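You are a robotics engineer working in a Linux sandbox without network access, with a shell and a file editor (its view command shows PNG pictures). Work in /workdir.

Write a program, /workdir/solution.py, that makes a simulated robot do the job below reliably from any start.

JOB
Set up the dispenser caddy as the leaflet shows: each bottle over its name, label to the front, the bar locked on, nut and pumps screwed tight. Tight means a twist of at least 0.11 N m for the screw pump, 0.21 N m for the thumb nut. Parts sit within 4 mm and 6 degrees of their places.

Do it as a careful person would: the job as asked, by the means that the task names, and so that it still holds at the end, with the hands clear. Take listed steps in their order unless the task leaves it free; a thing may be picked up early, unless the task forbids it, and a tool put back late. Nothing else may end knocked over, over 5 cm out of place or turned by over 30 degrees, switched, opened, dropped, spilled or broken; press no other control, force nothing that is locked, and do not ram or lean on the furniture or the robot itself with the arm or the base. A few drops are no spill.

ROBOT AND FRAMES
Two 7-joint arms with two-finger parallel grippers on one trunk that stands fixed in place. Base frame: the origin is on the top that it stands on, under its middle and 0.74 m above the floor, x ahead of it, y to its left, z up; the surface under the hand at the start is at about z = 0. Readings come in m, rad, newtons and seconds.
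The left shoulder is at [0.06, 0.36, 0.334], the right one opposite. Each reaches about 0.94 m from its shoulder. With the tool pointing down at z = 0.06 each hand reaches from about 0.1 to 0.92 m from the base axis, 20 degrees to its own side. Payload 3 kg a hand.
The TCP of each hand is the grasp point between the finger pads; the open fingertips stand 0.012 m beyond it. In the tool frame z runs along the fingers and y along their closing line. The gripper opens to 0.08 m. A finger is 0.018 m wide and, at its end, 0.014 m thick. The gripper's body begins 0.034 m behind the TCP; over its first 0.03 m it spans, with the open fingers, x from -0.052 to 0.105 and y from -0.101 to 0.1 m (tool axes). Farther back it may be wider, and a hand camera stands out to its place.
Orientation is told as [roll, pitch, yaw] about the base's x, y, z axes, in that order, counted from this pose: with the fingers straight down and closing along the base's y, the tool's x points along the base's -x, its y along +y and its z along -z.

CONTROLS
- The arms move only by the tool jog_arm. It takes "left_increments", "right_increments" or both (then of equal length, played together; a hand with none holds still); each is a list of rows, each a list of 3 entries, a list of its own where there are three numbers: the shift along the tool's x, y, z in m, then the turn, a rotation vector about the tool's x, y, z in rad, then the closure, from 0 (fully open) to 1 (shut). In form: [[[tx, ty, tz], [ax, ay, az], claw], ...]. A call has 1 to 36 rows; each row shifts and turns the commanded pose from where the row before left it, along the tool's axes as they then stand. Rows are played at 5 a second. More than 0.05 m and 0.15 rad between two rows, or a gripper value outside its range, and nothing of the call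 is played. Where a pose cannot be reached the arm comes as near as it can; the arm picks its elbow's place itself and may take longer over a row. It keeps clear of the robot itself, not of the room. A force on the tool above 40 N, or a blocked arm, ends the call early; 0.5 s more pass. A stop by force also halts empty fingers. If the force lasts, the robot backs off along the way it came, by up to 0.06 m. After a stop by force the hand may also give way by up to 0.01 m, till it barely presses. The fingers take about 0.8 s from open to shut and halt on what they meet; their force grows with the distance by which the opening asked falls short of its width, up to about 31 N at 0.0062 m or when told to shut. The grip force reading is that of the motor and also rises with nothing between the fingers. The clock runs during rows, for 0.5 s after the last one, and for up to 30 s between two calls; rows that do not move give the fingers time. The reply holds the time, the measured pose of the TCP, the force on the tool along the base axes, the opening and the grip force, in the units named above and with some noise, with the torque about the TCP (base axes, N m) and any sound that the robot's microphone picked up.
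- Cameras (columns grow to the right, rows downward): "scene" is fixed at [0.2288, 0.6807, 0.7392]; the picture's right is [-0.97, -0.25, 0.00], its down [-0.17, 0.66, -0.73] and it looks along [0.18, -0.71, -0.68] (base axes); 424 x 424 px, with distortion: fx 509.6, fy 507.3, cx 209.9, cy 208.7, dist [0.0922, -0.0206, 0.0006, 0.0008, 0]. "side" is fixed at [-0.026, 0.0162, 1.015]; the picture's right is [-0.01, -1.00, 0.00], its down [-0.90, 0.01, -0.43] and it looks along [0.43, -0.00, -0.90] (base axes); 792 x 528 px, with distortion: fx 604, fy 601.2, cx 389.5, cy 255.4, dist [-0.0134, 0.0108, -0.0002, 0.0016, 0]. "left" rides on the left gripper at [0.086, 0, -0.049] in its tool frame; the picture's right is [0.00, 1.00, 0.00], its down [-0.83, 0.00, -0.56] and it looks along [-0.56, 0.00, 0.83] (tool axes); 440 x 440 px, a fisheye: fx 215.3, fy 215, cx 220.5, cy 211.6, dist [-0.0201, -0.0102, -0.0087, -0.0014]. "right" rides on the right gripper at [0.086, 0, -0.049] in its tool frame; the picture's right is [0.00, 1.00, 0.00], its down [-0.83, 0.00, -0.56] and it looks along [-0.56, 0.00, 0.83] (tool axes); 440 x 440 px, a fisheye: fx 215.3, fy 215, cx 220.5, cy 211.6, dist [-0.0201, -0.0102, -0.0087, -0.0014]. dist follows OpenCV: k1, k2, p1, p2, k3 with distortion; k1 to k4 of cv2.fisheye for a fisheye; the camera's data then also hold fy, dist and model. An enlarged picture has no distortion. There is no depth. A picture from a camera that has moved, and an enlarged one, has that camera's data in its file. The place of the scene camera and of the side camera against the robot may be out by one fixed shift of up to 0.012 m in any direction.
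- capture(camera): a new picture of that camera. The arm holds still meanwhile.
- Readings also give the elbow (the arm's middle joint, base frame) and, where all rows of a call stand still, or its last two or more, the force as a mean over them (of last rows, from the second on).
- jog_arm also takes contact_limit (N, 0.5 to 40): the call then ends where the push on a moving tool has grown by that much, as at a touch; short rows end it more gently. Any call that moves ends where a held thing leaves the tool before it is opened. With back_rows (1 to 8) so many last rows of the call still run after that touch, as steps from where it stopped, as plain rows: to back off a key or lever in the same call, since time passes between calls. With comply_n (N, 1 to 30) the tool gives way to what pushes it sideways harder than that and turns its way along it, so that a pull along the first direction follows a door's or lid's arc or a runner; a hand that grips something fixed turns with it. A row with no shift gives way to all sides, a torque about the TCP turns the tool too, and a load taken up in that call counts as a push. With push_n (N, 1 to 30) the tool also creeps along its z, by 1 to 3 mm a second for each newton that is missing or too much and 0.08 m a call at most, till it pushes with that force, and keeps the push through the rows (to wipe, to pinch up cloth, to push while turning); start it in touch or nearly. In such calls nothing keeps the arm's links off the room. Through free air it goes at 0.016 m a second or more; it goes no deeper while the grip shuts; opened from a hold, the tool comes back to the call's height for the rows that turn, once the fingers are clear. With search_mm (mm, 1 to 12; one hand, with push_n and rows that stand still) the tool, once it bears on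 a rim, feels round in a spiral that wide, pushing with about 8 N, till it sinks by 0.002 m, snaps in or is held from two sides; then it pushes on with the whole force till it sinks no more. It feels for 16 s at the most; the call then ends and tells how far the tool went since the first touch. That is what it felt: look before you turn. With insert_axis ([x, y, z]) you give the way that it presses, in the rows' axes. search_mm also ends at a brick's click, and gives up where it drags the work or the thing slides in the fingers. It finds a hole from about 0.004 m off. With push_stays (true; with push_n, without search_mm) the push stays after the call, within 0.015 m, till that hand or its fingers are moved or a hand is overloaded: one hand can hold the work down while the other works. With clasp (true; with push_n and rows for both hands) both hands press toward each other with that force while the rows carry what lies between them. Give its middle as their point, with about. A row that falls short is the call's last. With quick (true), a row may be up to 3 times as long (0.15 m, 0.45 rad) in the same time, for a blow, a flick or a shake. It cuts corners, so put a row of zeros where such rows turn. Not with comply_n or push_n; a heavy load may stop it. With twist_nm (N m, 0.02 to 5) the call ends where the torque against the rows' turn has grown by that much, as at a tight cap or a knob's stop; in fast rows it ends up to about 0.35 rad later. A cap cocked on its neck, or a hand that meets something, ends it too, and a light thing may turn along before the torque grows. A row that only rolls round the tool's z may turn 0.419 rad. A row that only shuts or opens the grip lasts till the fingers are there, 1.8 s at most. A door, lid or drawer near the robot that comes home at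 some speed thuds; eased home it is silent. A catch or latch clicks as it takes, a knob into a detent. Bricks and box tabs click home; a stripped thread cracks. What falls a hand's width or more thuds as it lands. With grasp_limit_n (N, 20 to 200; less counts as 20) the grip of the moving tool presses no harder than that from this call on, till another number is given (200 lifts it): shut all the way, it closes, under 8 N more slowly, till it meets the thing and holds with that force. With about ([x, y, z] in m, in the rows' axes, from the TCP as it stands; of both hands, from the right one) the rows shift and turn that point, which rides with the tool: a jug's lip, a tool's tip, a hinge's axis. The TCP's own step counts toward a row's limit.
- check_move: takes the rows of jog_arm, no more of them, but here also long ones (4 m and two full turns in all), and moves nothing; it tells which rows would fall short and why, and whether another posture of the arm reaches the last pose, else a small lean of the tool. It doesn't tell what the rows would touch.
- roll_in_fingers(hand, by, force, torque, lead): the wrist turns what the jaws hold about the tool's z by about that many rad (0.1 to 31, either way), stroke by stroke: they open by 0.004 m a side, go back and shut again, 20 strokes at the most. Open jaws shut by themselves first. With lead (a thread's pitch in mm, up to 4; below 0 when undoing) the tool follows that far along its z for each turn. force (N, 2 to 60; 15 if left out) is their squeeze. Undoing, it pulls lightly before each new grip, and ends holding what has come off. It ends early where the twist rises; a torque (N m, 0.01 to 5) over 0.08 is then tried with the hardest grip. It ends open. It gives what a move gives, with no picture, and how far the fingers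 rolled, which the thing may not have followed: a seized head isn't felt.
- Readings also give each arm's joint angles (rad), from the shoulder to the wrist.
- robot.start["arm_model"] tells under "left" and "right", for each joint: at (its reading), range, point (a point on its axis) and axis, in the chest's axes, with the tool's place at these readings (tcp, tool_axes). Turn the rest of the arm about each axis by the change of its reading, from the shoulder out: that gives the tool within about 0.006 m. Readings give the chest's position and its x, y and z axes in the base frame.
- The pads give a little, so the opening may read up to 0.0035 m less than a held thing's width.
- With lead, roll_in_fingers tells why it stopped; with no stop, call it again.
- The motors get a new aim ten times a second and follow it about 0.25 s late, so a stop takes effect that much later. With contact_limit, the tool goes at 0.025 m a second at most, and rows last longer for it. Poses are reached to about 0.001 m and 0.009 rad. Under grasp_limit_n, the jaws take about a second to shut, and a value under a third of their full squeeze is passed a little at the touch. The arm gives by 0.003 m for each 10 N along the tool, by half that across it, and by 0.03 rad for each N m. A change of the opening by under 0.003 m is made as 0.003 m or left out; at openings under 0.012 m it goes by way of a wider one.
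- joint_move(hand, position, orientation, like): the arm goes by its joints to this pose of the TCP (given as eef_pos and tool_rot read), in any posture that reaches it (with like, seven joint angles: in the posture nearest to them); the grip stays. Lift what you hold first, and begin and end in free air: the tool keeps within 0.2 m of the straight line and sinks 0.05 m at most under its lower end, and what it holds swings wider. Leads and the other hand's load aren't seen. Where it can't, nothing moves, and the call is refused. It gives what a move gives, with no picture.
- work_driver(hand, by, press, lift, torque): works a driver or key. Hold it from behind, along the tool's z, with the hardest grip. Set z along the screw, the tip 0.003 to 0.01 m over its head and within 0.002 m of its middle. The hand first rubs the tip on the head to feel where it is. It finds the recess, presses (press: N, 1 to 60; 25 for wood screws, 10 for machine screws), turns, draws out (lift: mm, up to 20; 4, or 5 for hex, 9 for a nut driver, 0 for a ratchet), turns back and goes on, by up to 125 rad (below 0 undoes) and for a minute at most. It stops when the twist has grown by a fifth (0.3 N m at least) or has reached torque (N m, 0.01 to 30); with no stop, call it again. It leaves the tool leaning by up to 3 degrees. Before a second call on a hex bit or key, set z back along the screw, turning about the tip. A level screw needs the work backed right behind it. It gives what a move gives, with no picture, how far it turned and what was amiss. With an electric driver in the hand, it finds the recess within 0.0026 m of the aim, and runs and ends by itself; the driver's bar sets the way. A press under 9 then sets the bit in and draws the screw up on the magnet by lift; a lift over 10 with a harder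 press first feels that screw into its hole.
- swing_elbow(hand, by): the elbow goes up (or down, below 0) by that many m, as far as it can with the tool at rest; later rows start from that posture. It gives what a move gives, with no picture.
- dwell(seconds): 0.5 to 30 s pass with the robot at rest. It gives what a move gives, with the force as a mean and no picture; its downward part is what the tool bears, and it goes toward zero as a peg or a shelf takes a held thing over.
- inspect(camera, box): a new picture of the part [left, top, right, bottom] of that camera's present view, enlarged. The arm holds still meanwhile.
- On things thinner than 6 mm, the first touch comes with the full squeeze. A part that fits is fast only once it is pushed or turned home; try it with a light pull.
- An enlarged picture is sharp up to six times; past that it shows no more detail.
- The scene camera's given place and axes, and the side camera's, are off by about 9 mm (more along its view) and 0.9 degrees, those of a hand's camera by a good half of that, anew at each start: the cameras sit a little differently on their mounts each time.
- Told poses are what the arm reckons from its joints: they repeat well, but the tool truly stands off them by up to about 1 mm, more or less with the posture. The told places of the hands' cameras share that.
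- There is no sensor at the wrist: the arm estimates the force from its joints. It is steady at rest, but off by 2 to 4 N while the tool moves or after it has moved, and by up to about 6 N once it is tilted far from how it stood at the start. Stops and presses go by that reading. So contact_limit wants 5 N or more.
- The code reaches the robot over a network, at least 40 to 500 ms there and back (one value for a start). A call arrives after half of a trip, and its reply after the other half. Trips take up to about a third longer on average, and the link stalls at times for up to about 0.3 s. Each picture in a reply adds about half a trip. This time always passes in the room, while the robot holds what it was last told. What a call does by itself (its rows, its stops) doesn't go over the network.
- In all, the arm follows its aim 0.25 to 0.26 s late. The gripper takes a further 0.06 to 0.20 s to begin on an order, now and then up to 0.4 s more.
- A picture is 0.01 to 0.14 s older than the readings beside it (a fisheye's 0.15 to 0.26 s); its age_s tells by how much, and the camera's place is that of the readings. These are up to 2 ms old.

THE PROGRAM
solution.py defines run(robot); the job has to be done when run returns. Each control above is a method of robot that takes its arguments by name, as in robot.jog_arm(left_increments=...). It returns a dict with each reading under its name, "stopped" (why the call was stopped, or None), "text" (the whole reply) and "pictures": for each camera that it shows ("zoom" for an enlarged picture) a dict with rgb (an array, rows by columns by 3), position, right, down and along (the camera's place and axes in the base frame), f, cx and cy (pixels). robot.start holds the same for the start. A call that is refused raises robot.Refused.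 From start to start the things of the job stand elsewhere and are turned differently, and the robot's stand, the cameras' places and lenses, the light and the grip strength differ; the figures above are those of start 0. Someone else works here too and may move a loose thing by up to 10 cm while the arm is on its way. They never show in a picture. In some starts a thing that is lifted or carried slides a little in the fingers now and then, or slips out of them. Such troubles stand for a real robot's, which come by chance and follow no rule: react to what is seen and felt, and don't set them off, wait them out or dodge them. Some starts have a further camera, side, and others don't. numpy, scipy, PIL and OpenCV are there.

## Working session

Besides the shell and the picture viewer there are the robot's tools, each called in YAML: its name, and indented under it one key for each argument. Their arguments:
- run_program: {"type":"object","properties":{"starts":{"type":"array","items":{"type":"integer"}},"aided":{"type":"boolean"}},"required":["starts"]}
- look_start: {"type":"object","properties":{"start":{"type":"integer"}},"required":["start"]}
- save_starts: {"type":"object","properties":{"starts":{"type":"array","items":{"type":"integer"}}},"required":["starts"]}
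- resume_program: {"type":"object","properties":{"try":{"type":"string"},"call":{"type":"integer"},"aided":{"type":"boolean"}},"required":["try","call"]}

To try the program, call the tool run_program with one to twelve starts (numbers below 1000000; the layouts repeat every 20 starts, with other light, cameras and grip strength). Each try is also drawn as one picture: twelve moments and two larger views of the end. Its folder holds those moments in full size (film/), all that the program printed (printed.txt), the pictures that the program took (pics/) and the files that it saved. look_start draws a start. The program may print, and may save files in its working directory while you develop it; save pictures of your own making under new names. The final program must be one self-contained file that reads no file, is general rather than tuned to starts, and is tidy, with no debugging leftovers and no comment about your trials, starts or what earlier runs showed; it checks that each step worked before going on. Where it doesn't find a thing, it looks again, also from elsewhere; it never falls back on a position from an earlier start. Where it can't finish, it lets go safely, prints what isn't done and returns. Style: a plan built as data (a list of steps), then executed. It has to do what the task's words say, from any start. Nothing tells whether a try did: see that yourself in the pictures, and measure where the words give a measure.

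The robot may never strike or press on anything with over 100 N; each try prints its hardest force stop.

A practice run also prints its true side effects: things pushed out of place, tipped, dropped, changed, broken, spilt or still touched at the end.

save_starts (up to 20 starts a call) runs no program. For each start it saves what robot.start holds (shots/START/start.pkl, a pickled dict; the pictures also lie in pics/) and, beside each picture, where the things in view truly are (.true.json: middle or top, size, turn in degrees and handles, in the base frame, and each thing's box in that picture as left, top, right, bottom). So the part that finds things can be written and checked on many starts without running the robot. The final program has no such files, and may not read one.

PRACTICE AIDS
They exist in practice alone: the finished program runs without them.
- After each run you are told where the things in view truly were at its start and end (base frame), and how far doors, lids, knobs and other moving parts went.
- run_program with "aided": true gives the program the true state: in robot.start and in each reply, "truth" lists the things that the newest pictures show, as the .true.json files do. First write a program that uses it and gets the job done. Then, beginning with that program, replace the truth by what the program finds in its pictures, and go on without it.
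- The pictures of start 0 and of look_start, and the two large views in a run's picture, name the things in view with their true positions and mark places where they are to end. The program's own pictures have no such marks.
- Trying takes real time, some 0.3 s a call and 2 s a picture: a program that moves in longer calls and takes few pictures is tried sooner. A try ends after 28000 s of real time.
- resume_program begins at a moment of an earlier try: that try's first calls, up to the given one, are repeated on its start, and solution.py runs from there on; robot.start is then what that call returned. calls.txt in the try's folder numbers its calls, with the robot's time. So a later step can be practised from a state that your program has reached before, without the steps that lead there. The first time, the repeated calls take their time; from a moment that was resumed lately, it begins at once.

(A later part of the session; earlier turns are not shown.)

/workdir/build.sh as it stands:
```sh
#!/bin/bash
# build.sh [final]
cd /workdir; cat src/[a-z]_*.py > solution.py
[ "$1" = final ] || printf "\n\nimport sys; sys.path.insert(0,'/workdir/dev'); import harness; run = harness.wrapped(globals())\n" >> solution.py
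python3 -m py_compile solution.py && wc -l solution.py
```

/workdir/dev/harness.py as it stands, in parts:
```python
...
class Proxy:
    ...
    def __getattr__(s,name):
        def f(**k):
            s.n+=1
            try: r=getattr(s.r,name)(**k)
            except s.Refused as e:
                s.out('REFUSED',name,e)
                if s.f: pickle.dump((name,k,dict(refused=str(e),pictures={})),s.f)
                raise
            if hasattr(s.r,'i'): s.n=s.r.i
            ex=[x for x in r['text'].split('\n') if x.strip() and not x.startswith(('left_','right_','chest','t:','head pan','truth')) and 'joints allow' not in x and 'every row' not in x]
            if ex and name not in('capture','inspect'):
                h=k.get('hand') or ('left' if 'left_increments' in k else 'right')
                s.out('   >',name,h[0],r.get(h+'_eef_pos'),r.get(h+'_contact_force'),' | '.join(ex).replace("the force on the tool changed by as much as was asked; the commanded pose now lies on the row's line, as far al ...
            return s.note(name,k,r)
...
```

```bash
cd /workdir && cat src/g_job.py
```

```text
# ----------------------------------------------------------------- the job

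SURVEY = [('left', 0.42), ('left', 0.13), ('right', -0.38), ('right', -0.12)]
NOOKS = [(0.15, 0.15), (0.15, -0.15), (0.5, -0.4), (0.5, 0.45), (0.15, 0.6), (0.2, -0.52)]
NUDGES = [0 * Z] + [radius * compass(angle + 150 * radius) for radius in (0.0018, 0.0035) for angle in angles(6)]
NUT_TORQUE = 0.28
COLLAR_TURN = 12.62


class Job:
    def __init__(self, robot):
        self.rig = Rig(robot)
        self.arms, self.busy = list(self.rig.arms.values()), None
        self.leaflet, self.rest = Item(leaflet_shape(), name='leaflet'), Item(rest_shape(), name='bar rest')
        self.caddy = Item(caddy_shape(), name='caddy', twins=[spin(HALF * Z)])
        self.stand = Item(stand_shape(), name='pump stand')
        self.bottles = {name: make_bottle(name, colour) for name, colour in zip(POCKETS, ('brown', 'green', 'white'))}
        self.bar, self.nut, self.pumps = make_bar(), make_nut(), [make_pump() for _ in POCKETS]
        self.items = [self.leaflet, self.caddy, self.stand, *self.bottles.values(), self.bar, *self.pumps, self.nut]
        self.scene = Scene(robot_body() + self.items + [self.rest])
        self.pockets = {name: Place(frame((x, 0, POCKET_FLOOR)), self.caddy, (0.13, 0.026)) for name, x in POCKETS.items()}
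        self.bar_seat = Place(frame((BAR_MIDDLE, 0, POST_TOP)), self.caddy, (0.05, 0.032), aside=0.06)
        self.studs = [Place(standing((POST, 0, NUT_LOOSE), yaw), self.caddy, (0.04, 0.016), 0.0025) for yaw in angles(4)]
        self.necks = {name: Place(frame((COLLAR_LOOSE - POCKET_FLOOR) * Z), bottle, (TUBE + 0.03, 0.018), 0.0025)
                      for name, bottle in self.bottles.items()}
        self.holes = [Place(standing((x, 0, STAND_TOP), yaw), self.stand, (TUBE + 0.025, TUBE + 0.008), 0.04)
                      for x in STAND_HOLES for yaw in angles(12)]
        self.screwed = dict.fromkeys(POCKETS, 0.0)

    # moving about

    def park(self, arm):
        goal = frame(PARKING[arm.side], DOWN)
        if separation(arm.pose, goal)[0] > 0.02:
            high = shifted(arm.pose, max(0.32 - arm.pose[2, 3], 0) * Z)
            arm.go(arm.route(arm.pose, goal, Room(self.scene), arm.opening) or [high, high] + arm.arc(high, goal))

    def use(self, arm):
        """Clear the way for one arm."""
        self.busy = arm
        for other in self.arms:
            if other is not arm:
                self.park(other)

    def let_go(self, arm, opening):
        arm.held = None
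        arm.grip(opening)
        arm.move([backed(arm.pose)], SLOW, contact_limit=12)

    # looking

    def guesses(self, item):
        """The poses that a part has in the places made for it."""
        places = []
        if item in self.pumps:
            places = self.holes + [replace(neck, offset=neck.offset @ standing(-depth * Z, yaw))
                                   for neck in self.necks.values() for depth in (0, 0.003, 0.006) for yaw in angles(8)]
        elif item is self.nut:
            places = [replace(self.studs[0], offset=frame((POST, 0, z))) for z in (NUT_LOOSE, BAR_TOP)]
        elif item is self.bar:
            places = [self.bar_seat]
        elif item.sides:
            places = self.pockets.values()
        return [place.pose for place in places if place.anchor.pose is not None]

    def find(self, item, views, former):
        known = [] if former is None else [former]
        fit = locate(item, known + self.guesses(item), views, self.scene.without(item))
        if fit.fair:
            item.pose = min((fit.pose @ turn for turn in item.same),
                            key=lambda pose: 9 * tilt_of(pose) + sum(separation(pose, old)[1] for old in known))

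    def confirm(self, item, views, slack):
        """Whether views bear out an item's pose, or at least don't speak against it; it follows them beyond a slack."""
        others = self.scene.without(item)
        fit = settle(item.shape, item.pose, views, others, RESTING)
        if fit.fair and np.dot(separation(fit.pose, item.pose), (1, item.shape.radius)) > slack:
            item.pose = fit.pose
        return fit.fair or Evidence(item.shape, item.middle, views, others).support(item.pose) > -0.1

    def take_stock(self, views, items, slack, anew=None):
        """Check some items against views, and look anew for those that are not where they were."""
        doubtful = {item: item.pose for item in items
                    if item is anew or item.pose is None or not self.confirm(item, views, slack)}
        for item in doubtful:
            item.pose = None
        for item, former in doubtful.items():
            self.find(item, views, former)

    def overview(self):
        views = []
        for side, y in SURVEY:
            arm = self.rig.arms[side]
            if arm is not self.busy:
                self.park(arm)
            self.use(arm)
            arm.grip(FULL_OPENING)
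            self.travel(arm, frame((0.4, y, 0.36), rotation(0.5 * Y) @ DOWN))
            views.append(arm.look())
        return views

    def travel(self, arm, goal):
        path = arm.route(arm.pose, goal, Room(self.scene), arm.opening)
        if not path:
            raise Trouble(f'there is no clear way for the {arm.side} arm')
        arm.go(path)

    def look_round(self, item, views, arms):
        """A close view of an item from a side that the views so far leave out."""
        points, outward = marks_on(item)
        others, room = self.scene.without(item).things, Room(self.scene)

        @lru_cache(None)
        def sight(eye):
            clear = unhidden(np.array(eye), points, others)
            return clear, clear & (np.sum(unit(eye - points) * outward, 1) > 0.37)

        fresh = ~np.any([sight(tuple(view.eye))[1] for view in views] + [np.zeros(len(points), bool)], 0)
        options = [(cost + arm.strain(pose) + 0.4 * (arm is not self.busy) - 2 * sight(eye)[0].mean()
                    - 8 * (sight(eye)[1] & fresh).mean() + sum(np.linalg.norm(eye - v.eye) < 0.1 for v in views), arm, pose)
                   for cost, eye, pose in viewpoints(item.middle) for arm in arms]
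        for cost, arm, pose in sorted(options, key=lambda option: option[0]):
            if cost < np.inf and pose[2, 3] > 0.15 and room.clearance(arm, [pose], FULL_OPENING) > 0.025:
                self.use(arm)
                path = arm.route(arm.pose, pose, room, FULL_OPENING)
                if path and arm.reaches(path):
                    arm.go(path)
                    if arm.closure:
                        arm.grip(FULL_OPENING)
                    return arm.look(item.corners)
        raise Trouble(f'there is no way to look at the {item.name}')

    def search(self, item):
        """Look for a missing item behind other things and in the corners of the table."""
        hides = [thing.middle for thing in (self.stand, self.caddy) if thing.pose is not None]
        for spot in hides + [np.r_[nook, 0.03] for nook in NOOKS]:
            nook, views = Item(Shape([box(0.1, 0.1, 0.03)]), frame(spot), 'table'), []
            for _ in range(2):
                views.append(self.look_round(nook, views, self.arms))
            self.find(item, views, None)
            if item.pose is not None:
                return
        raise Trouble(f'the {item.name} is nowhere to be seen')

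    def examine(self, item):
        """Place an item and its neighbours from close by, and find the label of a bottle."""
        if item.pose is None:
            self.search(item)
        views = []
        for _ in range(6):
            expected = item.pose
            views.append(self.look_round(item, views, self.arms))
            if len(views) > 1:
                centre = item.middle
                near = [other for other in self.items if other.pose is None
                        or other.shape.distance(apply(inverse(other.pose), centre)) < 0.1]
                self.take_stock(views, near, 0.001, item)
                if item.pose is None:
                    raise Trouble(f'the {item.name} is not where it was')
                if np.linalg.norm(item.middle - centre) > 0.025:
                    views = []
                elif item.sides != 4 or read_label(item, views, self.scene.without(item)) or len(views) > 3:
                    return
        raise Trouble(f'the {item.name} cannot be made out')

    def refit(self, item, view, play, leeway=0.012):
        """Bring an item's pose up to date with one more view."""
        fit = settle(item.shape, item.pose, [view], self.scene.without(item), play)
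        if not fit.fair or np.linalg.norm(fit.pose[:3, 3] - item.pose[:3, 3]) > leeway:
            raise Trouble(f'the {item.name} is not where it was')
        item.pose = fit.pose

    # taking and putting

    def waiting_places(self, part):
        """Where a part can be put down to be gripped afresh: first upright, then lying."""
        room = Room(self.scene.without(part))
        spots = list(free_spots(room, part.shape.radius + 0.01))
        if part in self.pumps:
            upright = [hole for hole in self.holes if room.gap(Thing(part.shape, shifted(hole.pose, 0.005 * Z))) > -0.001]
        else:
            upright = [Place(standing(spot, yaw)) for spot, _ in spots for yaw in angles(12)]
        rests = [rest for rest in part.rests if abs(rest[2, 2]) < 0.5]
        return [upright, [Place(standing(spot, bearing + turn) @ rest @ same) for spot, bearing in spots
                          for turn in (0, QUARTER, HALF) for rest in rests for same in part.same]]

    def plan_pick(self, part, levels):
        """Arm, grasp, path and way out for taking a part so that it can go to a place of the earliest level."""
        room = Room(self.scene.without(part))
        holds, ways = list(holds_on(part, self.arms, Room(self.scene))), list(itertools.islice(ways_out(part, room), 5))
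        for places in levels:
            options = [(cost + arm.strain(place.pose @ grasp) + 0.2 * (arm is not self.busy), arm, grasp, place)
                       for cost, arm, grasp in holds for place in places]
            refusals = 0
            for cost, arm, grasp, place in sorted(options, key=lambda option: option[0]):
                if cost == np.inf or refusals > 30:
                    break
                hand = part.pose @ grasp
                exits = ([shifted(hand, offset) for offset in way] for way in ways)
                out = next((poses for poses in exits
                            if room.clearance(arm, along_path([hand] + poses, 0.012, 1), part.width) > SNUG), None)
                onward = out and way_to_place(arm, part, grasp, out[-1], place, room)
                if onward:
                    self.use(arm)
                    path = arm.route(arm.pose, backed(hand), Room(self.scene), part.opening)
                    if path and arm.reaches(path + [hand] + out + onward):
                        return arm, grasp, path, [pose[:3, 3] - hand[:3, 3] for pose in out]
                    refusals += 1
        raise Trouble(f'there is no way to take the {part.name} and put it down')

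    def take(self, arm, part, grasp, path, play=RESTING, force=200):
        """Go to a part, make sure of it with a last look and shut the fingers on it."""
        arm.grip(part.opening)
        arm.go(path)
        self.refit(part, arm.look(part.corners), play)
        hand = part.pose @ grasp
        arm.go([backed(hand, STANDOFF - 0.005), backed(hand, 0.01), hand], SLOW, contact_limit=12)
        arm.trim(hand)
        arm.grip(0, force)
        if abs(arm.opening - part.width) > 0.004:
            raise Trouble(f'the fingers did not close on the {part.name}')
        arm.held, arm.grasp = part, inverse(part.pose) @ arm.pose

    def take_aim(self, arm, place, anchor_in_view):
        """See how the held part sits in the fingers and where its place is."""
        part = arm.held
        view = arm.look(np.vstack([part.corners, apply(place.pose, part.spots[:1])]))
        spins = 0.1 * (part.sides > 4) + 0.005
        self.refit(part, view, freedom((0.003, 0.0003, 0.003), (0.005, 0.1, spins), arm.pose[:3, :3]), 0.04)
        arm.grasp = inverse(part.pose) @ arm.pose
        if place.anchor and anchor_in_view:
            self.refit(place.anchor, view, 0.4 * RESTING)

    def set_down(self, arm, place):
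        """Lower the held part from the entrance of a place until it sits there; returns whether it does."""
        part, room = arm.held, Room(self.scene.without(arm.held))

        def hand(offset):
            return shifted(place.pose, offset) @ arm.grasp

        for height in place.stops[1:] + place.stops[-1:]:
            self.take_aim(arm, place, not place.aside or arm.pose[2, 3] > hand(place.stops[-1] * Z)[2, 3] + 0.005)
            if hand_fits(arm, part, hand(0 * Z), room) < SNUG / 2:
                return False
            level = hand((part.pose[2, 3] - place.pose[2, 3]) * Z)
            arm.go([level, level, hand(height * Z)], SLOW, contact_limit=10)
        for nudge in NUDGES if place.anchor else NUDGES[:1]:
            above = hand(nudge + place.stops[-1] * Z)
            arm.go([above], SLOW)
            arm.trim(above)
            touched = arm.move([hand(nudge - 0.003 * Z)], GENTLE, contact_limit=7)
            if part.pose[2, 3] < place.pose[2, 3] + place.slack:
                return True
            arm.go([shifted(arm.pose, (above[2, 3] - arm.pose[2, 3]) * Z)], SLOW)
            self.take_aim(arm, place, not place.aside)
        return False

    def deliver(self, arm, levels):
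        """Put the held part into a place of the earliest level that will have it."""
        part, failed = arm.held, []
        while len(failed) < 3:
            room = Room(self.scene.without(part))
            places = [place for level in levels for place in sorted(level, key=lambda p: arm.strain(p.pose @ arm.grasp))
                      if arm.strain(place.pose @ arm.grasp) < np.inf
                      and all(separation(place.pose, other.pose)[0] > 0.001 for other in failed)]
            paths = ((place, way_to_place(arm, part, arm.grasp, arm.pose, place, room)) for place in places)
            place, path = next(((place, path) for place, path in paths if path and arm.reaches(path)), (None, None))
            if not place:
                break
            arm.go(path[:-1])
            if self.set_down(arm, place):
                return self.let_go(arm, part.opening)
            arm.go([shifted(arm.pose, (place.stops[0] + place.pose[2, 3] - part.pose[2, 3]) * Z)], SLOW)
            failed.append(place)
        raise Trouble(f'the {part.name} cannot be put down')

    def bring(self, choose, places):
        """Move a part until it is seen to sit in one of some places; returns it."""
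        for _ in range(6):
            part = choose()
            self.examine(part)
            if part is not choose():
                continue
            if any(place.holds(part) for place in places):
                return part
            part.tries += 1
            levels = [places] + self.waiting_places(part)
            arm, grasp, path, way_out = self.plan_pick(part, levels)
            self.take(arm, part, grasp, path)
            arm.go([shifted(arm.pose, offset) for offset in way_out], SLOW, contact_limit=14)
            self.deliver(arm, levels)
            part.tries = 0
        raise Trouble(f'the {part.name} does not stay in its place')

    # screwing

    def turn(self, part, sides, angle, pitch):
        """Grip a screw part from above and turn it in by up to an angle; returns the arm and the angle."""
        room, upright = Room(self.scene.without(part)), standing(part.pose[:3, 3], heading(part.pose[:3, 0]))
        part.pose = upright
        for sweep in (angle, 0.7 * angle, 0.4 * angle):
            options = []
            for arm, side in itertools.product(self.arms, sides):
                grasp = frame(part.spots[0], rotation(side * Z) @ DOWN)
                poses = [upright @ grasp @ spin(share * sweep * Z) for share in np.linspace(0, 1, 12)]
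                options.append((max(map(arm.strain, poses)) + 0.5 * (arm is not self.busy), arm, grasp, poses))
            for cost, arm, grasp, poses in sorted(options, key=lambda option: option[0]):
                if cost < np.inf and room.clearance(arm, poses, part.opening) > SNUG:
                    self.use(arm)
                    path = arm.route(arm.pose, backed(poses[0]), Room(self.scene), part.opening)
                    if path and arm.reaches(path + poses):
                        self.take(arm, part, grasp, path, freedom((0.002, 0.002, 0.001), (0, 0, 0.15)), 20)
                        start = arm.pose @ frame(0.0008 * Z)
                        arm.go([start @ standing(a * pitch / TURN * Z, a) for a in np.linspace(0, sweep, 12)], BRISK)
                        return arm, sweep
        raise Trouble(f'there is no room to turn the {part.name}')

    # the steps

    def get_bearings(self):
        for arm in self.arms:
            arm.go([shifted(arm.pose, max(0.43 - arm.pose[2, 3], 0) * Z)])
        views = self.overview()
        self.scene.find_table(views)
        self.take_stock(views, self.items, 0)
        if self.caddy.pose is None or self.leaflet.pose is None:
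            raise Trouble('the caddy or the leaflet is not in sight')
        for arm in self.arms[::-1]:
            close = []
            for _ in range(4):
                close.append(self.look_round(self.caddy, close, [arm]))
            if calibrate(arm.mount, self.caddy, close, Scene(robot_body() + [self.leaflet])) > 0.003:
                raise Trouble(f'the views of the {arm.side} camera do not agree')
        self.scene.find_table(views)
        for item in self.items:
            if item is not self.caddy:
                item.pose = None
        self.take_stock(views, self.items, 0.004)

    def seat_bottle(self, name):
        self.bring(lambda: self.bottles[name], [self.pockets[name]])

    def seat_bar(self):
        self.bring(lambda: self.bar, [self.bar_seat])

    def screw_nut(self):
        self.bring(lambda: self.nut, self.studs)
        arm, sweep = self.turn(self.nut, angles(12), 2.1, NUT_PITCH)
        axes, stops, arm.held = arm.pose[:3, :3], 0, None
        for _ in range(6):
            reply = self.rig.call('roll_in_fingers', hand=arm.side, by=0.8 if stops else 21, force=15,
                                  torque=NUT_TORQUE, lead=1000 * NUT_PITCH)
            stops = stops + 1 if 'rose to the torque' in reply['text'] else 0
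            arm.grip(self.nut.opening)
            if stops == 2:
                break
            arm.go([frame(arm.pose[:3, 3], axes)])
        self.let_go(arm, self.nut.opening)
        self.examine(self.nut)
        if stops < 2 or not self.studs[0].holds(self.nut) or self.nut.pose[2, 3] > BAR_TOP + 0.002:
            raise Trouble('the nut is not tight on the bar')

    def pump_for(self, name):
        """The pump on a bottle, or else the handiest of those that are on none."""
        def order(pump):
            if pump.pose is None:
                return 1, 9
            on = [other for other, neck in self.necks.items() if separation(neck.pose, pump.pose)[0] < 0.015]
            if on:
                return 0 if name in on else 2, 0
            return 1, pump.tries + round(tilt_of(pump.pose), 1) + 0.01 * self.pumps.index(pump)
        return min(self.pumps, key=order)

    def screw_pump(self, name):
        """Turn a pump in, stroke by stroke, until it stays behind in fingers that squeeze with 20 N."""
        pump = self.bring(lambda: self.pump_for(name), [self.necks[name]])
        for _ in range(14):
            angle = np.clip(COLLAR_TURN + 0.5 - self.screwed[name], 0.6, HALF)
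            arm, sweep = self.turn(pump, (QUARTER, -QUARTER), angle, COLLAR_PITCH)
            expected = pump.pose
            self.let_go(arm, pump.opening)
            self.refit(pump, arm.look(pump.corners), freedom((0.002, 0.002, 0.001), (0, 0, 0.3)))
            lag = wrap(heading(pump.pose[:3, 0]) - heading(expected[:3, 0]))
            self.screwed[name] += sweep - lag
            if lag > 0.2 and pump.pose[2, 3] < COLLAR_TIGHT + 0.002:
                return
        raise Trouble(f'the pump of the {name} does not come tight')

    def check_all(self):
        for arm in self.arms:
            self.park(arm)

    def recover(self):
        """Put down what is held, take the hands out of the way and see where everything is now."""
        self.release()
        self.take_stock(self.overview(), self.items, 0.004)

    def release(self):
        for arm in self.arms:
            part = arm.held
            if part and any(place.holds(part) for place in [*self.necks.values(), *self.studs]):
                self.let_go(arm, part.opening)
            elif part:
                try:
                    arm.go([shifted(arm.pose, 0.02 * Z)], SLOW, contact_limit=14)
                    self.deliver(arm, self.waiting_places(part))
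                except Trouble:
                    arm.held = None
                    if arm.opening > 0.003:
                        arm.move([shifted(arm.pose, -arm.pose[2, 3] * Z)], SLOW, contact_limit=7)
                    self.let_go(arm, part.opening)
            elif arm.pose[2, 3] < 0.15:
                self.let_go(arm, min(max(arm.opening, 0.03) + 0.011, FULL_OPENING))


@dataclass
class Step:
    """What to do, and for which bottles; among these the order is free."""
    task: str
    action: object
    names: tuple = ((),)


EACH_BOTTLE = [(name,) for name in POCKETS]
PLAN = [
    Step('find the things on the table', Job.get_bearings),
    Step('stand the {} over its name, label to the front', Job.seat_bottle, EACH_BOTTLE),
    Step('lay the bar over the necks and the stud', Job.seat_bar),
    Step('screw the nut tight', Job.screw_nut),
    Step('screw a pump tight on the {}', Job.screw_pump, EACH_BOTTLE),
    Step('check the finished caddy', Job.check_all),
]
ATTEMPTS = 5


def carry_out(job, step):
    """Do a step, with fresh attempts after trouble; returns the tasks that are left undone."""
    waiting, troubled = list(step.names), False
    for _ in range(ATTEMPTS + 2 * len(waiting)):
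        try:
            if troubled:
                job.recover()
            step.action(job, *waiting[0])
            print('done:', step.task.format(*waiting.pop(0)))
            troubled = False
        except Trouble as trouble:
            print('trouble:', trouble)
            waiting, troubled = waiting[1:] + waiting[:1], True
        if not waiting:
            break
    return [step.task.format(*names) for names in waiting]


def run(robot):
    job, undone = Job(robot), []
    for step in PLAN:
        undone += [step.task.format(*names) for names in step.names] if undone else carry_out(job, step)
    try:
        job.release()
        for arm in job.arms:
            job.park(arm)
    except Trouble as trouble:
        print('trouble:', trouble)
    for task in undone:
        print('NOT DONE:', task)
```

```bash
cd /workdir && sed -i "s/if hasattr(s.r,'i'): s.n=s.r.i/if isinstance(s.r,Replay): s.n=s.r.i/" dev/harness.py && ./build.sh
```

```text
1665 solution.py
```

run_program:
  starts: [13]
  aided: true

```text
start 13: the program ran to its end; ended at 1469 s after 754 calls; force stops 0; side effects: pressed on hk walls with the arm or base; picture: runs/024_start13/film.png
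truly, at the start (base frame, m): dispenser caddy middle [0.4, 0.004, 0.059], turned -120.0 degrees; shampoo bottle middle [0.317, 0.402, 0.056], turned -1.0 degrees; conditioner bottle middle [0.214, 0.265, 0.056], turned -105.0 degrees; body wash bottle middle [0.288, 0.292, 0.056], turned -12.0 degrees; locking bar middle [0.227, 0.097, 0.015], turned -101.0 degrees; screw pump middle [0.494, -0.188, 0.076], turned -99.0 degrees; screw pump middle [0.492, -0.254, 0.076], turned -91.0 degrees; screw pump middle [0.491, -0.319, 0.076], turned -83.0 degrees; thumb nut middle [0.304, -0.215, 0.011], turned -64.0 degrees; leaflet middle [0.619, 0.115, 0.133], turned -88.0 degrees; pump stand middle [0.501, -0.254, 0.047], turned -91.0 degrees
truly, at the end (base frame, m): dispenser caddy middle [0.399, 0.004, 0.059], turned -120.0 degrees; shampoo bottle middle [0.446, 0.089, 0.064], turned -119.0 degrees; conditioner bottle middle [0.413, 0.027, 0.064], turned -119.0 degrees; body wash bottle middle [0.364, -0.479, 0.023], turned -11.0 degrees; locking bar middle [0.227, 0.097, 0.015], turned -101.0 degrees; screw pump middle [0.494, -0.188, 0.076], turned -99.0 degrees; screw pump middle [0.492, -0.254, 0.076], turned -91.0 degrees; screw pump middle [0.491, -0.319, 0.076], turned -83.0 degrees; thumb nut middle [0.304, -0.215, 0.011], turned -64.0 degrees
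45 trouble: the views of the right camera do not agree
132 trouble: the views of the left camera do not agree
347 trouble: the shampoo bottle is not where it was
465 trouble: the body wash bottle is not where it was
473 trouble: the right arm was stopped: stopped in row 2 (right hand): the arm was blocked (forearm on something outside); the commanded pose is now the measured one
474 trouble: the right arm was stopped: stopped in row 2 (right hand): the arm was blocked (forearm on something outside); the commanded pose is now the measured one
552 trouble: the right arm was stopped: stopped in row 15 (right hand): the arm was blocked (forearm on something outside); the commanded pose is now the measured one
553 trouble: the right arm was stopped: stopped in row 4 (right hand): the arm was blocked (forearm on something outside); the commanded pose is now the measured one
603 trouble: the body wash bottle is not where it was
673 trouble: the body wash bottle is not where it was
743 trouble: the body wash bottle is not where it was
754 NOT DONE: stand the body wash over its name, label to the front
754 NOT DONE: lay the bar over the necks and the stud
754 NOT DONE: screw the nut tight
754 NOT DONE: screw a pump tight on the shampoo
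754 NOT DONE: screw a pump tight on the conditioner
754 NOT DONE: screw a pump tight on the body wash
754 NOT DONE: check the finished caddy
```

```bash
cd /workdir && cut -c1-220 runs/024_start13/log.txt | head -150
```

```text
[  25    43   24] table 0.694 -0.614 0.836
[  25    43   26]  locate leaflet v4 s0.79 o0.71 sc784 [621.8 114.4   0. ] y92 t0.0 err[ 2.8 -0.6 -0.5] dy-180 T0
[  25    43   29]  locate caddy v4 s0.46 o0.74 sc179 [402.9  -1.5   0. ] y-120 t0.0 err[ 2.9 -5.5  0. ] dy-0 T0
[  25    43   31]  locate pump stand v4 s0.79 o0.79 sc258 [ 502.7 -257.7    0. ] y89 t0.0 err[ 1.7 -3.7  0. ] dy-180 T0
[  25    43   36]  locate shampoo bottle v4 s0.54 o0.60 sc37 [323.5 394.9   0. ] y-179 t0.0 err[ 6.5 -7.1  0. ] dy-178 T0
[  25    43   42]  locate conditioner bottle v4 s0.57 o0.64 sc49 [207.3 262.9  -1.1] y-113 t7.5 err[ 0.3 -4.2 -1.6] dy-8 T0
[  25    43   48]  locate body wash bottle v4 s0.46 o0.56 sc40 [291.6 286.4  -0. ] y76 t0.0 err[ 3.6 -5.6 -0. ] dy88 T0
[  25    43   56]  locate bar v4 s0.73 o0.77 sc121 [231.1  91.9  12. ] y-102 t0.0 err[ 4.1 -5.1  0. ] dy-1 T0
[  25    43   64]  locate pump v4 s0.87 o0.83 sc12 [ 517.7 -250.6   64.4] y176 t58.9 err[ 21.4  -7.2 -28.8] dy-93 T0
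[  25    43   72]  locate pump v4 s0.55 o0.65 sc9 [ 501.9 -320.    94. ] y-68 t0.0 err[ 2.4 -4.5 -0.5] dy15 T0
[  25    43   80]  locate pump v4 s0.34 o0.68 sc6 [ 502.5 -256.4   98. ] y-42 t13.3 err[  6.3 -12.9   4.7] dy49 T0
[  25    43   84]  locate nut v4 s0.63 o0.67 sc10 [ 310.2 -228.4   14.8] y-155 t90.0 err[ 1.7 -3.9  3.8] dy-91 T0
[  45   104  113] calibrate 4.1 [0.5 0.7 6.3] [7.1 4.6 5.7] [399.6   3.6   0. ] y-119 t0.0 err[-0.4 -0.4  0. ] dy1 T0
[  45   104  113] ## trouble: the views of the right camera do not agree
[  91   191  161] table 0.694 -0.606 0.884
[ 111   227  187] calibrate 1.23 [ 0.3 -0.5  6.6] [3.3 5.3 4.7] [399.3   3.3   0. ] y-119 t0.0 err[-0.7 -0.7  0. ] dy1 T0
[ 132   268  211] calibrate 3.41 [ 5.6  0.9 -5. ] [14.   3.3  3.9] [401.3   5.6   0. ] y-120 t0.0 err[1.3 1.6 0. ] dy-0 T0
[ 132   268  211] ## trouble: the views of the left camera do not agree
[ 177   350  250] table 0.706 -0.606 0.896
[ 197   386  275] calibrate 2.64 [ 1.3 -0.2  6.7] [4.6 1.6 6.8] [399.7   3.6   0. ] y-120 t0.0 err[-0.3 -0.4  0. ] dy0 T0
[ 218   426  298] calibrate 1.65 [ 3.7 -0.2 -4. ] [11.3  9.5  0.3] [401.8   5.6   0. ] y-120 t0.0 err[1.8 1.6 0. ] dy0 T0
[ 218   426  299] table 0.71 -0.606 0.896
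[ 218   426  302]  locate leaflet v4 s0.82 o0.89 sc810 [618.  114.8   0. ] y-88 t0.0 err[-1.  -0.2 -0.5] dy0 T0
[ 218   426  304]  locate pump stand v4 s0.79 o0.78 sc267 [ 499.  -255.3    0. ] y89 t0.0 err[-2.  -1.3 -0. ] dy-180 T0
[ 218   426  307]  locate shampoo bottle v4 s0.66 o0.84 sc44 [316.8 403.1  -0. ] y-89 t0.0 err[-0.2  1.1 -0. ] dy-88 T0
[ 218   426  309]  locate conditioner bottle v4 s0.57 o0.81 sc52 [212.1 266.6  -0. ] y73 t0.0 err[-1.9  1.6 -0. ] dy178 T0
[ 218   426  312]  locate body wash bottle v4 s0.50 o0.73 sc43 [286.3 294.    0. ] y-103 t0.0 err[-1.7  2.   0. ] dy-91 T0
[ 218   426  319]  locate bar v4 s0.90 o0.95 sc147 [224.5  97.6  12. ] y-101 t0.0 err[-2.5  0.6  0. ] dy-0 T0
[ 218   426  326]  locate pump v4 s0.71 o0.59 sc16 [ 500.2 -255.3   94. ] y-51 t0.0 err[ 1.1 -7.1 -0.5] dy40 T0
[ 218   426  330]  locate pump v4 s0.59 o0.81 sc11 [ 501.7 -190.8   94. ] y-102 t0.0 err[-1.3 -0.9 -0.5] dy-3 T0
[ 218   426  334]  locate pump v4 s0.48 o0.73 sc7 [ 499.4 -319.    94. ] y-84 t0.0 err[-0.7 -1.  -0.5] dy-1 T0
[ 218   426  337]  locate nut v4 s0.67 o0.95 sc11 [ 301.7 -216.4   -5. ] y-149 t3.9 err[-2.5 -0.7 -5.6] dy-85 T0
[ 218   426  337] ## done: find the things on the table
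[ 229   477  361]  locate shampoo bottle v2 s0.79 o0.76 sc75 [317.1 403.7  -1.6] y-96 t0.7 err[-0.3  2.3 -1.6] dy-95 T0
[ 229   477  361]  label True [None, 4.2, 43.8, None, 4.0, None, None, 4.8] [317.1 403.7  -1.6] y-6 t0.7 err[-0.3  2.3 -1.6] dy-5 T0
[ 230   477  364]    > check_move l None None left hand would fall short: row 10 (row 10: the arm would meet the robot's body; short by 0.112 m and 0.628 rad; another posture of the arm reaches the last pose)
[ 231   477  365]    > check_move l None None left hand would fall short: row 10 (row 10: the arm would meet the robot's body; short by 0.112 m and 0.628 rad; another posture of the arm reaches the last pose)
[ 232   477  365] PICK shampoo bottle left spot[ 0.  0. 85.] z[-0.5   0.   -0.87] x[-0.87  0.    0.5 ] out [-0.  0. 30.]
[ 238   491  369]  refit shampoo bottle s0.93 o0.71 d [ 1.3 -1.5 -0. ] [0.  0.  4.6] [318.3 402.2  -1.6] y-1 t0.7 err[ 0.9  0.7 -1.6] dy-0 T0
[ 249   512  385]  refit shampoo bottle s0.82 o0.69 d [0.9 0.6 0.2] [ 0.4 -0.7  0.1] [447.4  88.5 137.1] y-119 t0.7 err[ 0.9  0.1 -0.9] dy-0 T1
[ 249   512  386]  refit caddy s0.56 o0.86 d [2.5 1.5 0. ] [ 0.   0.  -0.3] [400.7   5.7   0. ] y-120 t0.0 err[0.7 1.7 0. ] dy0 T0
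[ 253   521  394]  refit shampoo bottle s0.86 o0.73 d [0.1 0.5 0.8] [ 0. -0.  0.] [450.5  89.8  34.1] y-120 t0.2 err[ 1.4  0.7 -0.9] dy-0 T0
[ 253   521  394]  refit caddy s0.56 o0.76 d [-2.  -2.1  0. ] [ 0.  0. -0.] [398.7   3.5   0. ] y-120 t0.0 err[-1.3 -0.5  0. ] dy0 T0
[ 258   527  403]    > jog_arm l [0.4455, 0.0873, 0.1079] [0.3, -0.3, 1.0] stopped in row 15 (left hand): CONTACT
[ 262   534  407]  refit shampoo bottle s0.86 o0.74 d [-0.2  0.2 -0. ] [ 0.3 -0.1  0. ] [446.4  87.1  33.8] y-120 t0.4 err[ 1.   1.1 -0.3] dy-0 T1
[ 262   534  407]  refit caddy s0.72 o0.62 d [-3.9 -1.2  0. ] [ 0.   0.  -1.2] [394.8   2.3   0. ] y-121 t0.0 err[-5.2 -1.7  0. ] dy-1 T0
[ 266   539  413]    > jog_arm l [0.4463, 0.085, 0.1092] [-2.0, -1.3, 2.3] stopped in row 12 (left hand): CONTACT
[ 270   545  417]  refit shampoo bottle s0.88 o0.80 d [0.2 0.1 1.2] [-0.1 -0.1 -0.3] [446.4  84.9  35. ] y-122 t0.2 err[ 0.4  0.1 -0. ] dy-1 T1
[ 270   545  417]  refit caddy s0.76 o0.62 d [-0.1 -2.4  0. ] [0.  0.  0.4] [394.7  -0.1   0. ] y-121 t0.0 err[-5.3 -4.1  0. ] dy-1 T0
[ 274   550  423]    > jog_arm l [0.4439, 0.0839, 0.109] [-0.9, -2.5, 1.5] stopped in row 10 (left hand): CONTACT
[ 278   556  427]  refit shampoo bottle s0.88 o0.84 d [ 0.2 -0.6  0.1] [-0.2 -0.2  0.1] [443.4  82.9  34. ] y-121 t0.5 err[ 0.6  0.4 -0. ] dy-1 T1
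[ 278   556  427]  refit caddy s0.82 o0.44 d [0.4 0.7 0. ] [0. 0. 0.] [395.1   0.6   0. ] y-121 t0.0 err[-4.9 -3.4  0. ] dy-1 T0
[ 282   561  433]    > jog_arm l [0.4431, 0.0853, 0.1094] [-0.9, -1.1, 2.0] stopped in row 11 (left hand): CONTACT
[ 286   566  437]  refit shampoo bottle s0.86 o0.83 d [-0.   0.4  0.3] [-0.1  0.  -0.1] [443.   84.8  33.7] y-121 t0.2 err[1.2 0.8 0.7] dy-1 T1
[ 286   566  437]  refit caddy s0.83 o0.63 d [-1.5 -2.   0. ] [ 0.   0.  -0.1] [393.6  -1.5   0. ] y-121 t0.0 err[-6.4 -5.5  0. ] dy-1 T0
[ 290   571  443]    > jog_arm l [0.4413, 0.0805, 0.1093] [-0.8, -1.9, 1.7] stopped in row 9 (left hand): CONTACT
[ 294   577  448]  refit shampoo bottle s0.87 o0.85 d [-0.4 -0.2 -0.2] [-0.1  0.1 -0. ] [441.2  80.4  33.7] y-121 t0.1 err[1.1 0.5 0.7] dy-1 T1
[ 294   577  448]  refit caddy s0.82 o0.69 d [4.4 7.5 0. ] [ 0.  0. -0.] [398.   6.   0.] y-121 t0.0 err[-2.  2.  0.] dy-1 T0
[ 298   582  455]    > jog_arm l [0.4476, 0.0869, 0.1076] [0.3, -2.4, 0.4] stopped in row 13 (left hand): CONTACT
[ 302   588  460]  refit shampoo bottle s0.87 o0.86 d [-0.1 -0.2 -0.2] [0.1 0.1 0.1] [447.1  86.7  33.6] y-121 t0.3 err[1.  0.4 0.6] dy0 T1
[ 302   588  460]  refit caddy s0.54 o0.65 d [ 0.3 -0.2  0. ] [0.  0.  0.2] [398.3   5.8   0. ] y-121 t0.0 err[-1.7  1.8  0. ] dy-1 T0
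[ 306   593  467]    > jog_arm l [0.4488, 0.0872, 0.1069] [-2.0, -2.3, 1.1] stopped in row 14 (left hand): CONTACT
[ 310   600  472]  refit shampoo bottle s0.86 o0.84 d [-0.1  0.2  0. ] [0.  0.1 0. ] [448.3  87.9  33.8] y-121 t0.3 err[0.6 0.8 0.8] dy0 T1
[ 310   600  472]  refit caddy s0.65 o0.63 d [-4.1 -0.6  0. ] [ 0.   0.  -1.4] [394.2   5.1   0. ] y-122 t0.0 err[-5.8  1.1  0. ] dy-2 T0
[ 314   612  482] SET shampoo bottle True z 0.4 on caddy
[ 329   636  498]  locate shampoo bottle v2 s0.60 o0.77 sc81 [447.7  89.2   8. ] y-120 t0.0 err[0.7 1.2 0. ] dy2 T0
[ 329   636  498]  label True [71.1, None, None, None, None, None, None, 5.0] [447.7  89.2   8. ] y-120 t0.0 err[0.7 1.2 0. ] dy2 T0
[ 330   636  502] PICK shampoo bottle left spot[ 0.  0. 85.] z[ 0.  0. -1.] x[-0. -1.  0.] out [ 0.  0. 30.]
[ 336   650  507]  refit shampoo bottle s0.71 o0.74 d [ 0.6 -0.3  0. ] [ 0.   0.  -1.7] [448.3  88.8   8. ] y-122 t0.0 err[1.3 0.8 0. ] dy-0 T0
[ 347   667  521]  refit shampoo bottle s-0.04 o0.83 d [-0.1 -0.2  0. ] [0.4 0.3 0.1] [450.4  81.4 137.9] y-120 t0.6 err[ 1.6 -0.  -0.1] dy-1 T0
[ 347   667  521] ## trouble: the shampoo bottle is not where it was
[ 354   681  537]  refit shampoo bottle s0.66 o0.90 d [ 0.4  0.7 -0.2] [-0.3 -0.3  0.1] [394.9 464.   24.6] y60 t0.5 err[-0.5  2.4 -0.4] dy-1 T0
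[ 359   688  548]    > jog_arm l [0.3942, 0.462, 0.0855] [-0.1, -1.2, 1.7] stopped in row 27 (left hand): CONTACT
[ 359   694  548] SET shampoo bottle True z 0.4 on ('table', array([0.39, 0.46, 0.  ]), np.float64(1.0))
[ 394   760  588]  locate conditioner bottle v2 s0.76 o0.63 sc55 [213.5 266.4  -4.5] y73 t0.2 err[-0.5  1.2 -4.5] dy178 T0
[ 394   760  588]  label True [4.6, None, None, 4.3, None, None, 2.6, None] [213.5 266.4  -4.5] y-107 t0.2 err[-0.5  1.2 -4.5] dy-2 T0
[ 396   771  594] PICK conditioner bottle right spot[ 0.  0. 85.] z[-0.   -0.26 -0.97] x[ 0.    0.97 -0.26] out [ 0. -0. 30.]
[ 402   782  599]  refit conditioner bottle s0.61 o0.58 d [-3.3 -1.5 -0. ] [-0. -0.  3.] [210.2 264.9  -4.5] y-104 t0.2 err[-3.8 -0.3 -4.5] dy1 T0
[ 413   802  615]  refit conditioner bottle s0.47 o0.80 d [ 0.4 -0.8  2. ] [ 0.7  1.  -0.2] [410.6  25.  138.6] y-120 t1.3 err[-1.3  0.2 -2.4] dy0 T0
[ 413   802  615]  refit caddy s0.54 o0.93 d [ 1.7 -0.5  0. ] [0.  0.  0.1] [399.7   3.7   0. ] y-120 t0.0 err[ 0.7 -0.3  0. ] dy0 T0
[ 417   811  623]  refit conditioner bottle s0.65 o0.80 d [ 0.8  0.  -0.1] [-0.1 -0.4 -0.1] [413.2  26.3  34.6] y-120 t0.5 err[-1.3  0.5 -2.4] dy0 T1
[ 417   811  624]  refit caddy s0.48 o0.68 d [-1.4  0.8  0. ] [0.  0.  0.1] [398.3   4.5   0. ] y-119 t0.0 err[-0.7  0.5  0. ] dy1 T0
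[ 422   824  633] SET conditioner bottle True z -2.3 on caddy
[ 437   850  651]  locate conditioner bottle v2 s0.78 o0.73 sc84 [412.6  26.7   8. ] y-119 t0.0 err[-0.4 -0.3  0. ] dy0 T0
[ 437   850  651]  label True [60.3, None, 6.6, None, None, 3.8, None, 7.7] [412.6  26.7   8. ] y-119 t0.0 err[-0.4 -0.3  0. ] dy0 T0
[ 437   850  651] ## done: stand the conditioner over its name, label to the front
[ 447   866  663]  locate body wash bottle v2 s0.27 o0.75 sc40 [288.  291.6   0.5] y-102 t0.5 err[-0.4 -0.   0.5] dy-90 T0
[ 447   866  663]  label True [None, None, None, 37.2, 2.1, None, None, None] [288.  291.6   0.5] y-11 t0.5 err[-0.4 -0.   0.5] dy1 T0
[ 448   866  667] PICK body wash bottle right spot[ 0.  0. 85.] z[-0.26  0.   -0.97] x[ 0.97 -0.   -0.26] out [-0.  0. 30.]
[ 454   879  672]  refit body wash bottle s0.16 o0.78 d [ 0.1 -0.3 -0. ] [ 0.  -0.  -0.3] [288.1 291.3   0.5] y-12 t0.5 err[-0.2 -0.4  0.5] dy0 T0
[ 465   901  692]  refit body wash bottle s-0.14 o0.76 d [ 0.  -0.3  0.5] [-0.3 -0.1 -0. ] [376.6 -35.4 137.3] y-119 t0.4 err[-0.8  0.5  1.3] dy1 T1
[ 465   901  692] ## trouble: the body wash bottle is not where it was
[ 468   904  707]    > jog_arm r [0.4011, -0.3548, 0.2312] [-2.0, 0.4, -1.2] the right forearm leant on something, up to 331 N | hardest press of base, trunk or arm so far: 330 N | stops so far: 1 | stopped in row 20 (ri
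[ 469   915  710]    > jog_arm r [0.4012, -0.3563, 0.2099] [0.7, 0.7, 1.5] the right forearm leant on something, up to 121 N | hardest press of base, trunk or arm so far: 330 N | stops so far: 2 | stopped in row 6 (right
[ 470   917  711]    > jog_arm r [0.4007, -0.3556, 0.2116] [-0.7, -0.4, 2.0] the right forearm leant on something, up to 116 N | heard: thud | hardest press of base, trunk or arm so far: 330 N | stops so far: 2
[ 471   918  711]    > dwell r [0.4008, -0.3556, 0.2116] [-0.6, -0.4, 2.0] the right forearm leant on something, up to 121 N | hardest press of base, trunk or arm so far: 330 N | stops so far: 2
[ 472   920  713]    > jog_arm r [0.4005, -0.3534, 0.2116] [0.3, -1.1, 0.5] the right forearm leant on something, up to 181 N | hardest press of base, trunk or arm so far: 330 N | stops so far: 3 | stopped in row 2 (righ
[ 473   923  714]    > jog_arm r [0.399, -0.3502, 0.2128] [-0.5, -1.9, 0.4] the right forearm leant on something, up to 124 N | hardest press of base, trunk or arm so far: 330 N | stops so far: 4 | stopped in row 2 (righ
[ 473   925  714] ## trouble: the right arm was stopped: stopped in row 2 (right hand): the arm was blocked (forearm on something outside); the commanded pose is now the measured one
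[ 474   925  715]    > jog_arm r [0.3969, -0.3477, 0.2173] [-0.2, -0.5, -0.2] the right forearm leant on something, up to 114 N | hardest press of base, trunk or arm so far: 330 N | stops so far: 5 | stopped in row 2 (ri
[ 474   927  715] ## trouble: the right arm was stopped: stopped in row 2 (right hand): the arm was blocked (forearm on something outside); the commanded pose is now the measured one
[ 475   927  718]    > jog_arm r [0.3594, -0.3801, 0.4797] [1.5, 0.5, -0.2] the right forearm leant on something, up to 54 N | hardest press of base, trunk or arm so far: 330 N | stops so far: 5
[ 476   934  719]    > jog_arm l [0.3206, 0.5797, 0.4499] [-0.4, -2.0, -0.2] hardest press of base, trunk or arm so far: 330 N | stops so far: 5
[ 477   935  720]    > dwell r [0.3595, -0.3801, 0.4797] [1.5, 0.5, -0.2] hardest press of base, trunk or arm so far: 330 N | stops so far: 5
[ 478   936  721]    > jog_arm l [0.3996, 0.4198, 0.36] [0.8, -0.8, -1.0] hardest press of base, trunk or arm so far: 330 N | stops so far: 5
[ 479   939  721]    > dwell r [0.3595, -0.38, 0.4797] [1.0, -0.2, 0.3] hardest press of base, trunk or arm so far: 330 N | stops so far: 5
[ 481   941  723]    > jog_arm l [0.3995, 0.42, 0.36] [0.8, -0.8, -0.9] hardest press of base, trunk or arm so far: 330 N | stops so far: 5
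[ 482   942  723]    > dwell r [0.3595, -0.38, 0.4797] [1.0, -0.2, 0.4] hardest press of base, trunk or arm so far: 330 N | stops so far: 5
[ 483   944  725]    > jog_arm l [0.4011, 0.1297, 0.3596] [0.6, 0.8, -2.2] hardest press of base, trunk or arm so far: 330 N | stops so far: 5
[ 484   947  726]    > dwell r [0.3595, -0.3801, 0.4797] [0.9, -0.4, 0.2] hardest press of base, trunk or arm so far: 330 N | stops so far: 5
[ 486   949  728]    > jog_arm l [0.3198, 0.5806, 0.45] [-0.5, -0.8, -0.9] hardest press of base, trunk or arm so far: 330 N | stops so far: 5
[ 487   953  729]    > jog_arm r [0.3596, -0.3799, 0.4796] [0.8, 0.6, 0.4] hardest press of base, trunk or arm so far: 330 N | stops so far: 5
[ 488   955  729]    > dwell r [0.3596, -0.3799, 0.4796] [0.9, 0.7, 0.4] hardest press of base, trunk or arm so far: 330 N | stops so far: 5
[ 489   956  730]    > jog_arm r [0.3998, -0.3803, 0.3602] [0.5, -0.4, 0.2] hardest press of base, trunk or arm so far: 330 N | stops so far: 5
[ 490   958  731]    > dwell r [0.3998, -0.3803, 0.3603] [0.5, -0.5, 0.2] hardest press of base, trunk or arm so far: 330 N | stops so far: 5
[ 492   960  732]    > jog_arm r [0.3998, -0.3803, 0.3603] [0.5, -0.4, 0.1] hardest press of base, trunk or arm so far: 330 N | stops so far: 5
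[ 493   962  733]    > dwell r [0.3998, -0.3803, 0.3603] [0.6, -0.5, 0.1] hardest press of base, trunk or arm so far: 330 N | stops so far: 5
[ 494   963  734]    > jog_arm r [0.3999, -0.1196, 0.3613] [0.0, -1.0, -0.8] hardest press of base, trunk or arm so far: 330 N | stops so far: 5
[ 495   966  734]    > dwell r [0.4, -0.12, 0.3608] [-0.2, -1.0, -0.8] hardest press of base, trunk or arm so far: 330 N | stops so far: 5
[ 496   967  738]  confirm body wash bottle False s-0.27 o0.09 [ 403.8 -362.2  146.7] y-48 t4.9 err[ 19.2 133.3 179.5] dy-53 T90
[ 496   967  743]  locate body wash bottle v4 s0.90 o0.97 sc68 [ 376.4 -437.3   23. ] y5 t90.0 err[-1.9 -2.1  0. ] dy-0 T90
[ 497   967  748]    > jog_arm r [0.3595, -0.38, 0.4804] [1.8, 0.8, -0.6] hardest press of base, trunk or arm so far: 330 N | stops so far: 5
[ 499   980  751]    > jog_arm l [0.4411, 0.3508, 0.2339] [-0.2, -0.2, -0.6] hardest press of base, trunk or arm so far: 330 N | stops so far: 5
[ 500   985  751]    > dwell r [0.3595, -0.38, 0.4803] [1.9, 0.9, 0.0] hardest press of base, trunk or arm so far: 330 N | stops so far: 5
[ 504   986  756]    > jog_arm l [0.3917, 0.6087, 0.2342] [0.7, -1.4, 0.5] hardest press of base, trunk or arm so far: 330 N | stops so far: 5
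[ 505   994  756]    > dwell r [0.3595, -0.38, 0.4803] [1.9, 1.0, 0.0] hardest press of base, trunk or arm so far: 330 N | stops so far: 5
[ 507   995  760]  locate shampoo bottle v2 s0.78 o0.80 sc85 [394.  463.9  -0.7] y147 t0.2 err[-0.1  1.8 -0.7] dy86 T0
[ 507   995  760]  label True [59.8, None, None, 4.5, None, 3.6, 3.9, None] [394.  463.9  -0.7] y57 t0.2 err[-0.1  1.8 -0.7] dy-4 T0
[ 508   995  763] PICK shampoo bottle left spot[ 0.  0. 85.] z[-0.26  0.   -0.97] x[-0.97  0.    0.26] out [-0. -0. 30.]
[ 509   995  763]    > jog_arm l [0.3917, 0.6087, 0.2341] [0.9, -1.3, 0.4] hardest press of base, trunk or arm so far: 330 N | stops so far: 5
[ 510  1001  764]    > dwell r [0.3595, -0.3799, 0.4803] [1.9, 1.0, 0.0] hardest press of base, trunk or arm so far: 330 N | stops so far: 5
[ 511  1003  766]    > jog_arm l [0.4037, 0.4783, 0.1524] [0.4, 1.4, -0.6] hardest press of base, trunk or arm so far: 330 N | stops so far: 5
[ 512  1007  767]    > dwell r [0.3595, -0.3799, 0.4804] [1.9, 1.0, 0.0] hardest press of base, trunk or arm so far: 330 N | stops so far: 5
[ 514  1008  768]  refit shampoo bottle s0.78 o0.66 d [ 0.8 -0.3 -0. ] [0.  0.  3.6] [394.8 463.6  -0.7] y60 t0.2 err[ 0.7  1.5 -0.7] dy-1 T0
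[ 515  1008  770]    > jog_arm l [0.394, 0.4638, 0.0846] [-0.5, -0.1, -1.9] hardest press of base, trunk or arm so far: 330 N | stops so far: 5
[ 516  1014  771]    > jog_arm l [0.3953, 0.4634, 0.0843] [0.4, 0.4, -2.4] hardest press of base, trunk or arm so far: 330 N | stops so far: 5
[ 517  1015  771]    > jog_arm l [0.3951, 0.4634, 0.0844] [0.7, 0.7, -1.1] hardest press of base, trunk or arm so far: 330 N | stops so far: 5
[ 518  1016  773]    > jog_arm l [0.395, 0.4635, 0.0843] [0.5, 0.6, -1.0] hardest press of base, trunk or arm so far: 330 N | stops so far: 5
[ 519  1018  774]    > dwell r [0.3595, -0.3799, 0.4803] [1.9, 1.0, 0.0] hardest press of base, trunk or arm so far: 330 N | stops so far: 5
[ 520  1020  777]    > jog_arm l [0.395, 0.4629, 0.1135] [1.1, -0.3, -2.3] hardest press of base, trunk or arm so far: 330 N | stops so far: 5
[ 522  1022  787]    > jog_arm l [0.4459, 0.088, 0.2246] [-0.4, -1.6, -1.7] hardest press of base, trunk or arm so far: 330 N | stops so far: 5
[ 523  1030  788]    > jog_arm l [0.4461, 0.0871, 0.2227] [-0.6, -1.2, -0.5] hardest press of base, trunk or arm so far: 330 N | stops so far: 5
[ 524  1031  789]    > dwell r [0.3595, -0.3799, 0.4803] [1.9, 1.0, 0.0] hardest press of base, trunk or arm so far: 330 N | stops so far: 5
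[ 526  1033  791]  refit shampoo bottle s0.82 o0.80 d [0.8 0.9 0.4] [ 0.3 -0.6 -0. ] [447.2  88.1 138.1] y-120 t0.9 err[0.6 0.5 0.1] dy-1 T0
[ 526  1033  791]  refit caddy s0.73 o0.89 d [0.3 2.6 0. ] [ 0.   0.  -0.9] [399.7   6.2   0. ] y-120 t0.0 err[0.7 2.2 0. ] dy-0 T0
[ 527  1033  797]    > jog_arm l [0.4469, 0.0896, 0.1185] [-0.3, -1.5, -1.3] hardest press of base, trunk or arm so far: 330 N | stops so far: 5
[ 528  1040  799]    > dwell r [0.3595, -0.3799, 0.4803] [1.9, 1.0, 0.0] hardest press of base, trunk or arm so far: 330 N | stops so far: 5
[ 530  1041  800]  refit shampoo bottle s0.84 o0.82 d [0.3 0.5 0.2] [-0.1 -0.  -0. ] [447.1  90.3  34.2] y-120 t0.3 err[0.4 0.5 0.2] dy-0 T1
[ 530  1041  801]  refit caddy s0.30 o0.90 d [ 0.7 -0.7  0. ] [0.  0.  0.7] [400.4   5.5   0. ] y-120 t0.0 err[1.4 1.5 0. ] dy0 T0
[ 531  1041  803]    > jog_arm l [0.4475, 0.0879, 0.1182] [0.5, 0.6, -1.6] hardest press of base, trunk or arm so far: 330 N | stops so far: 5
```

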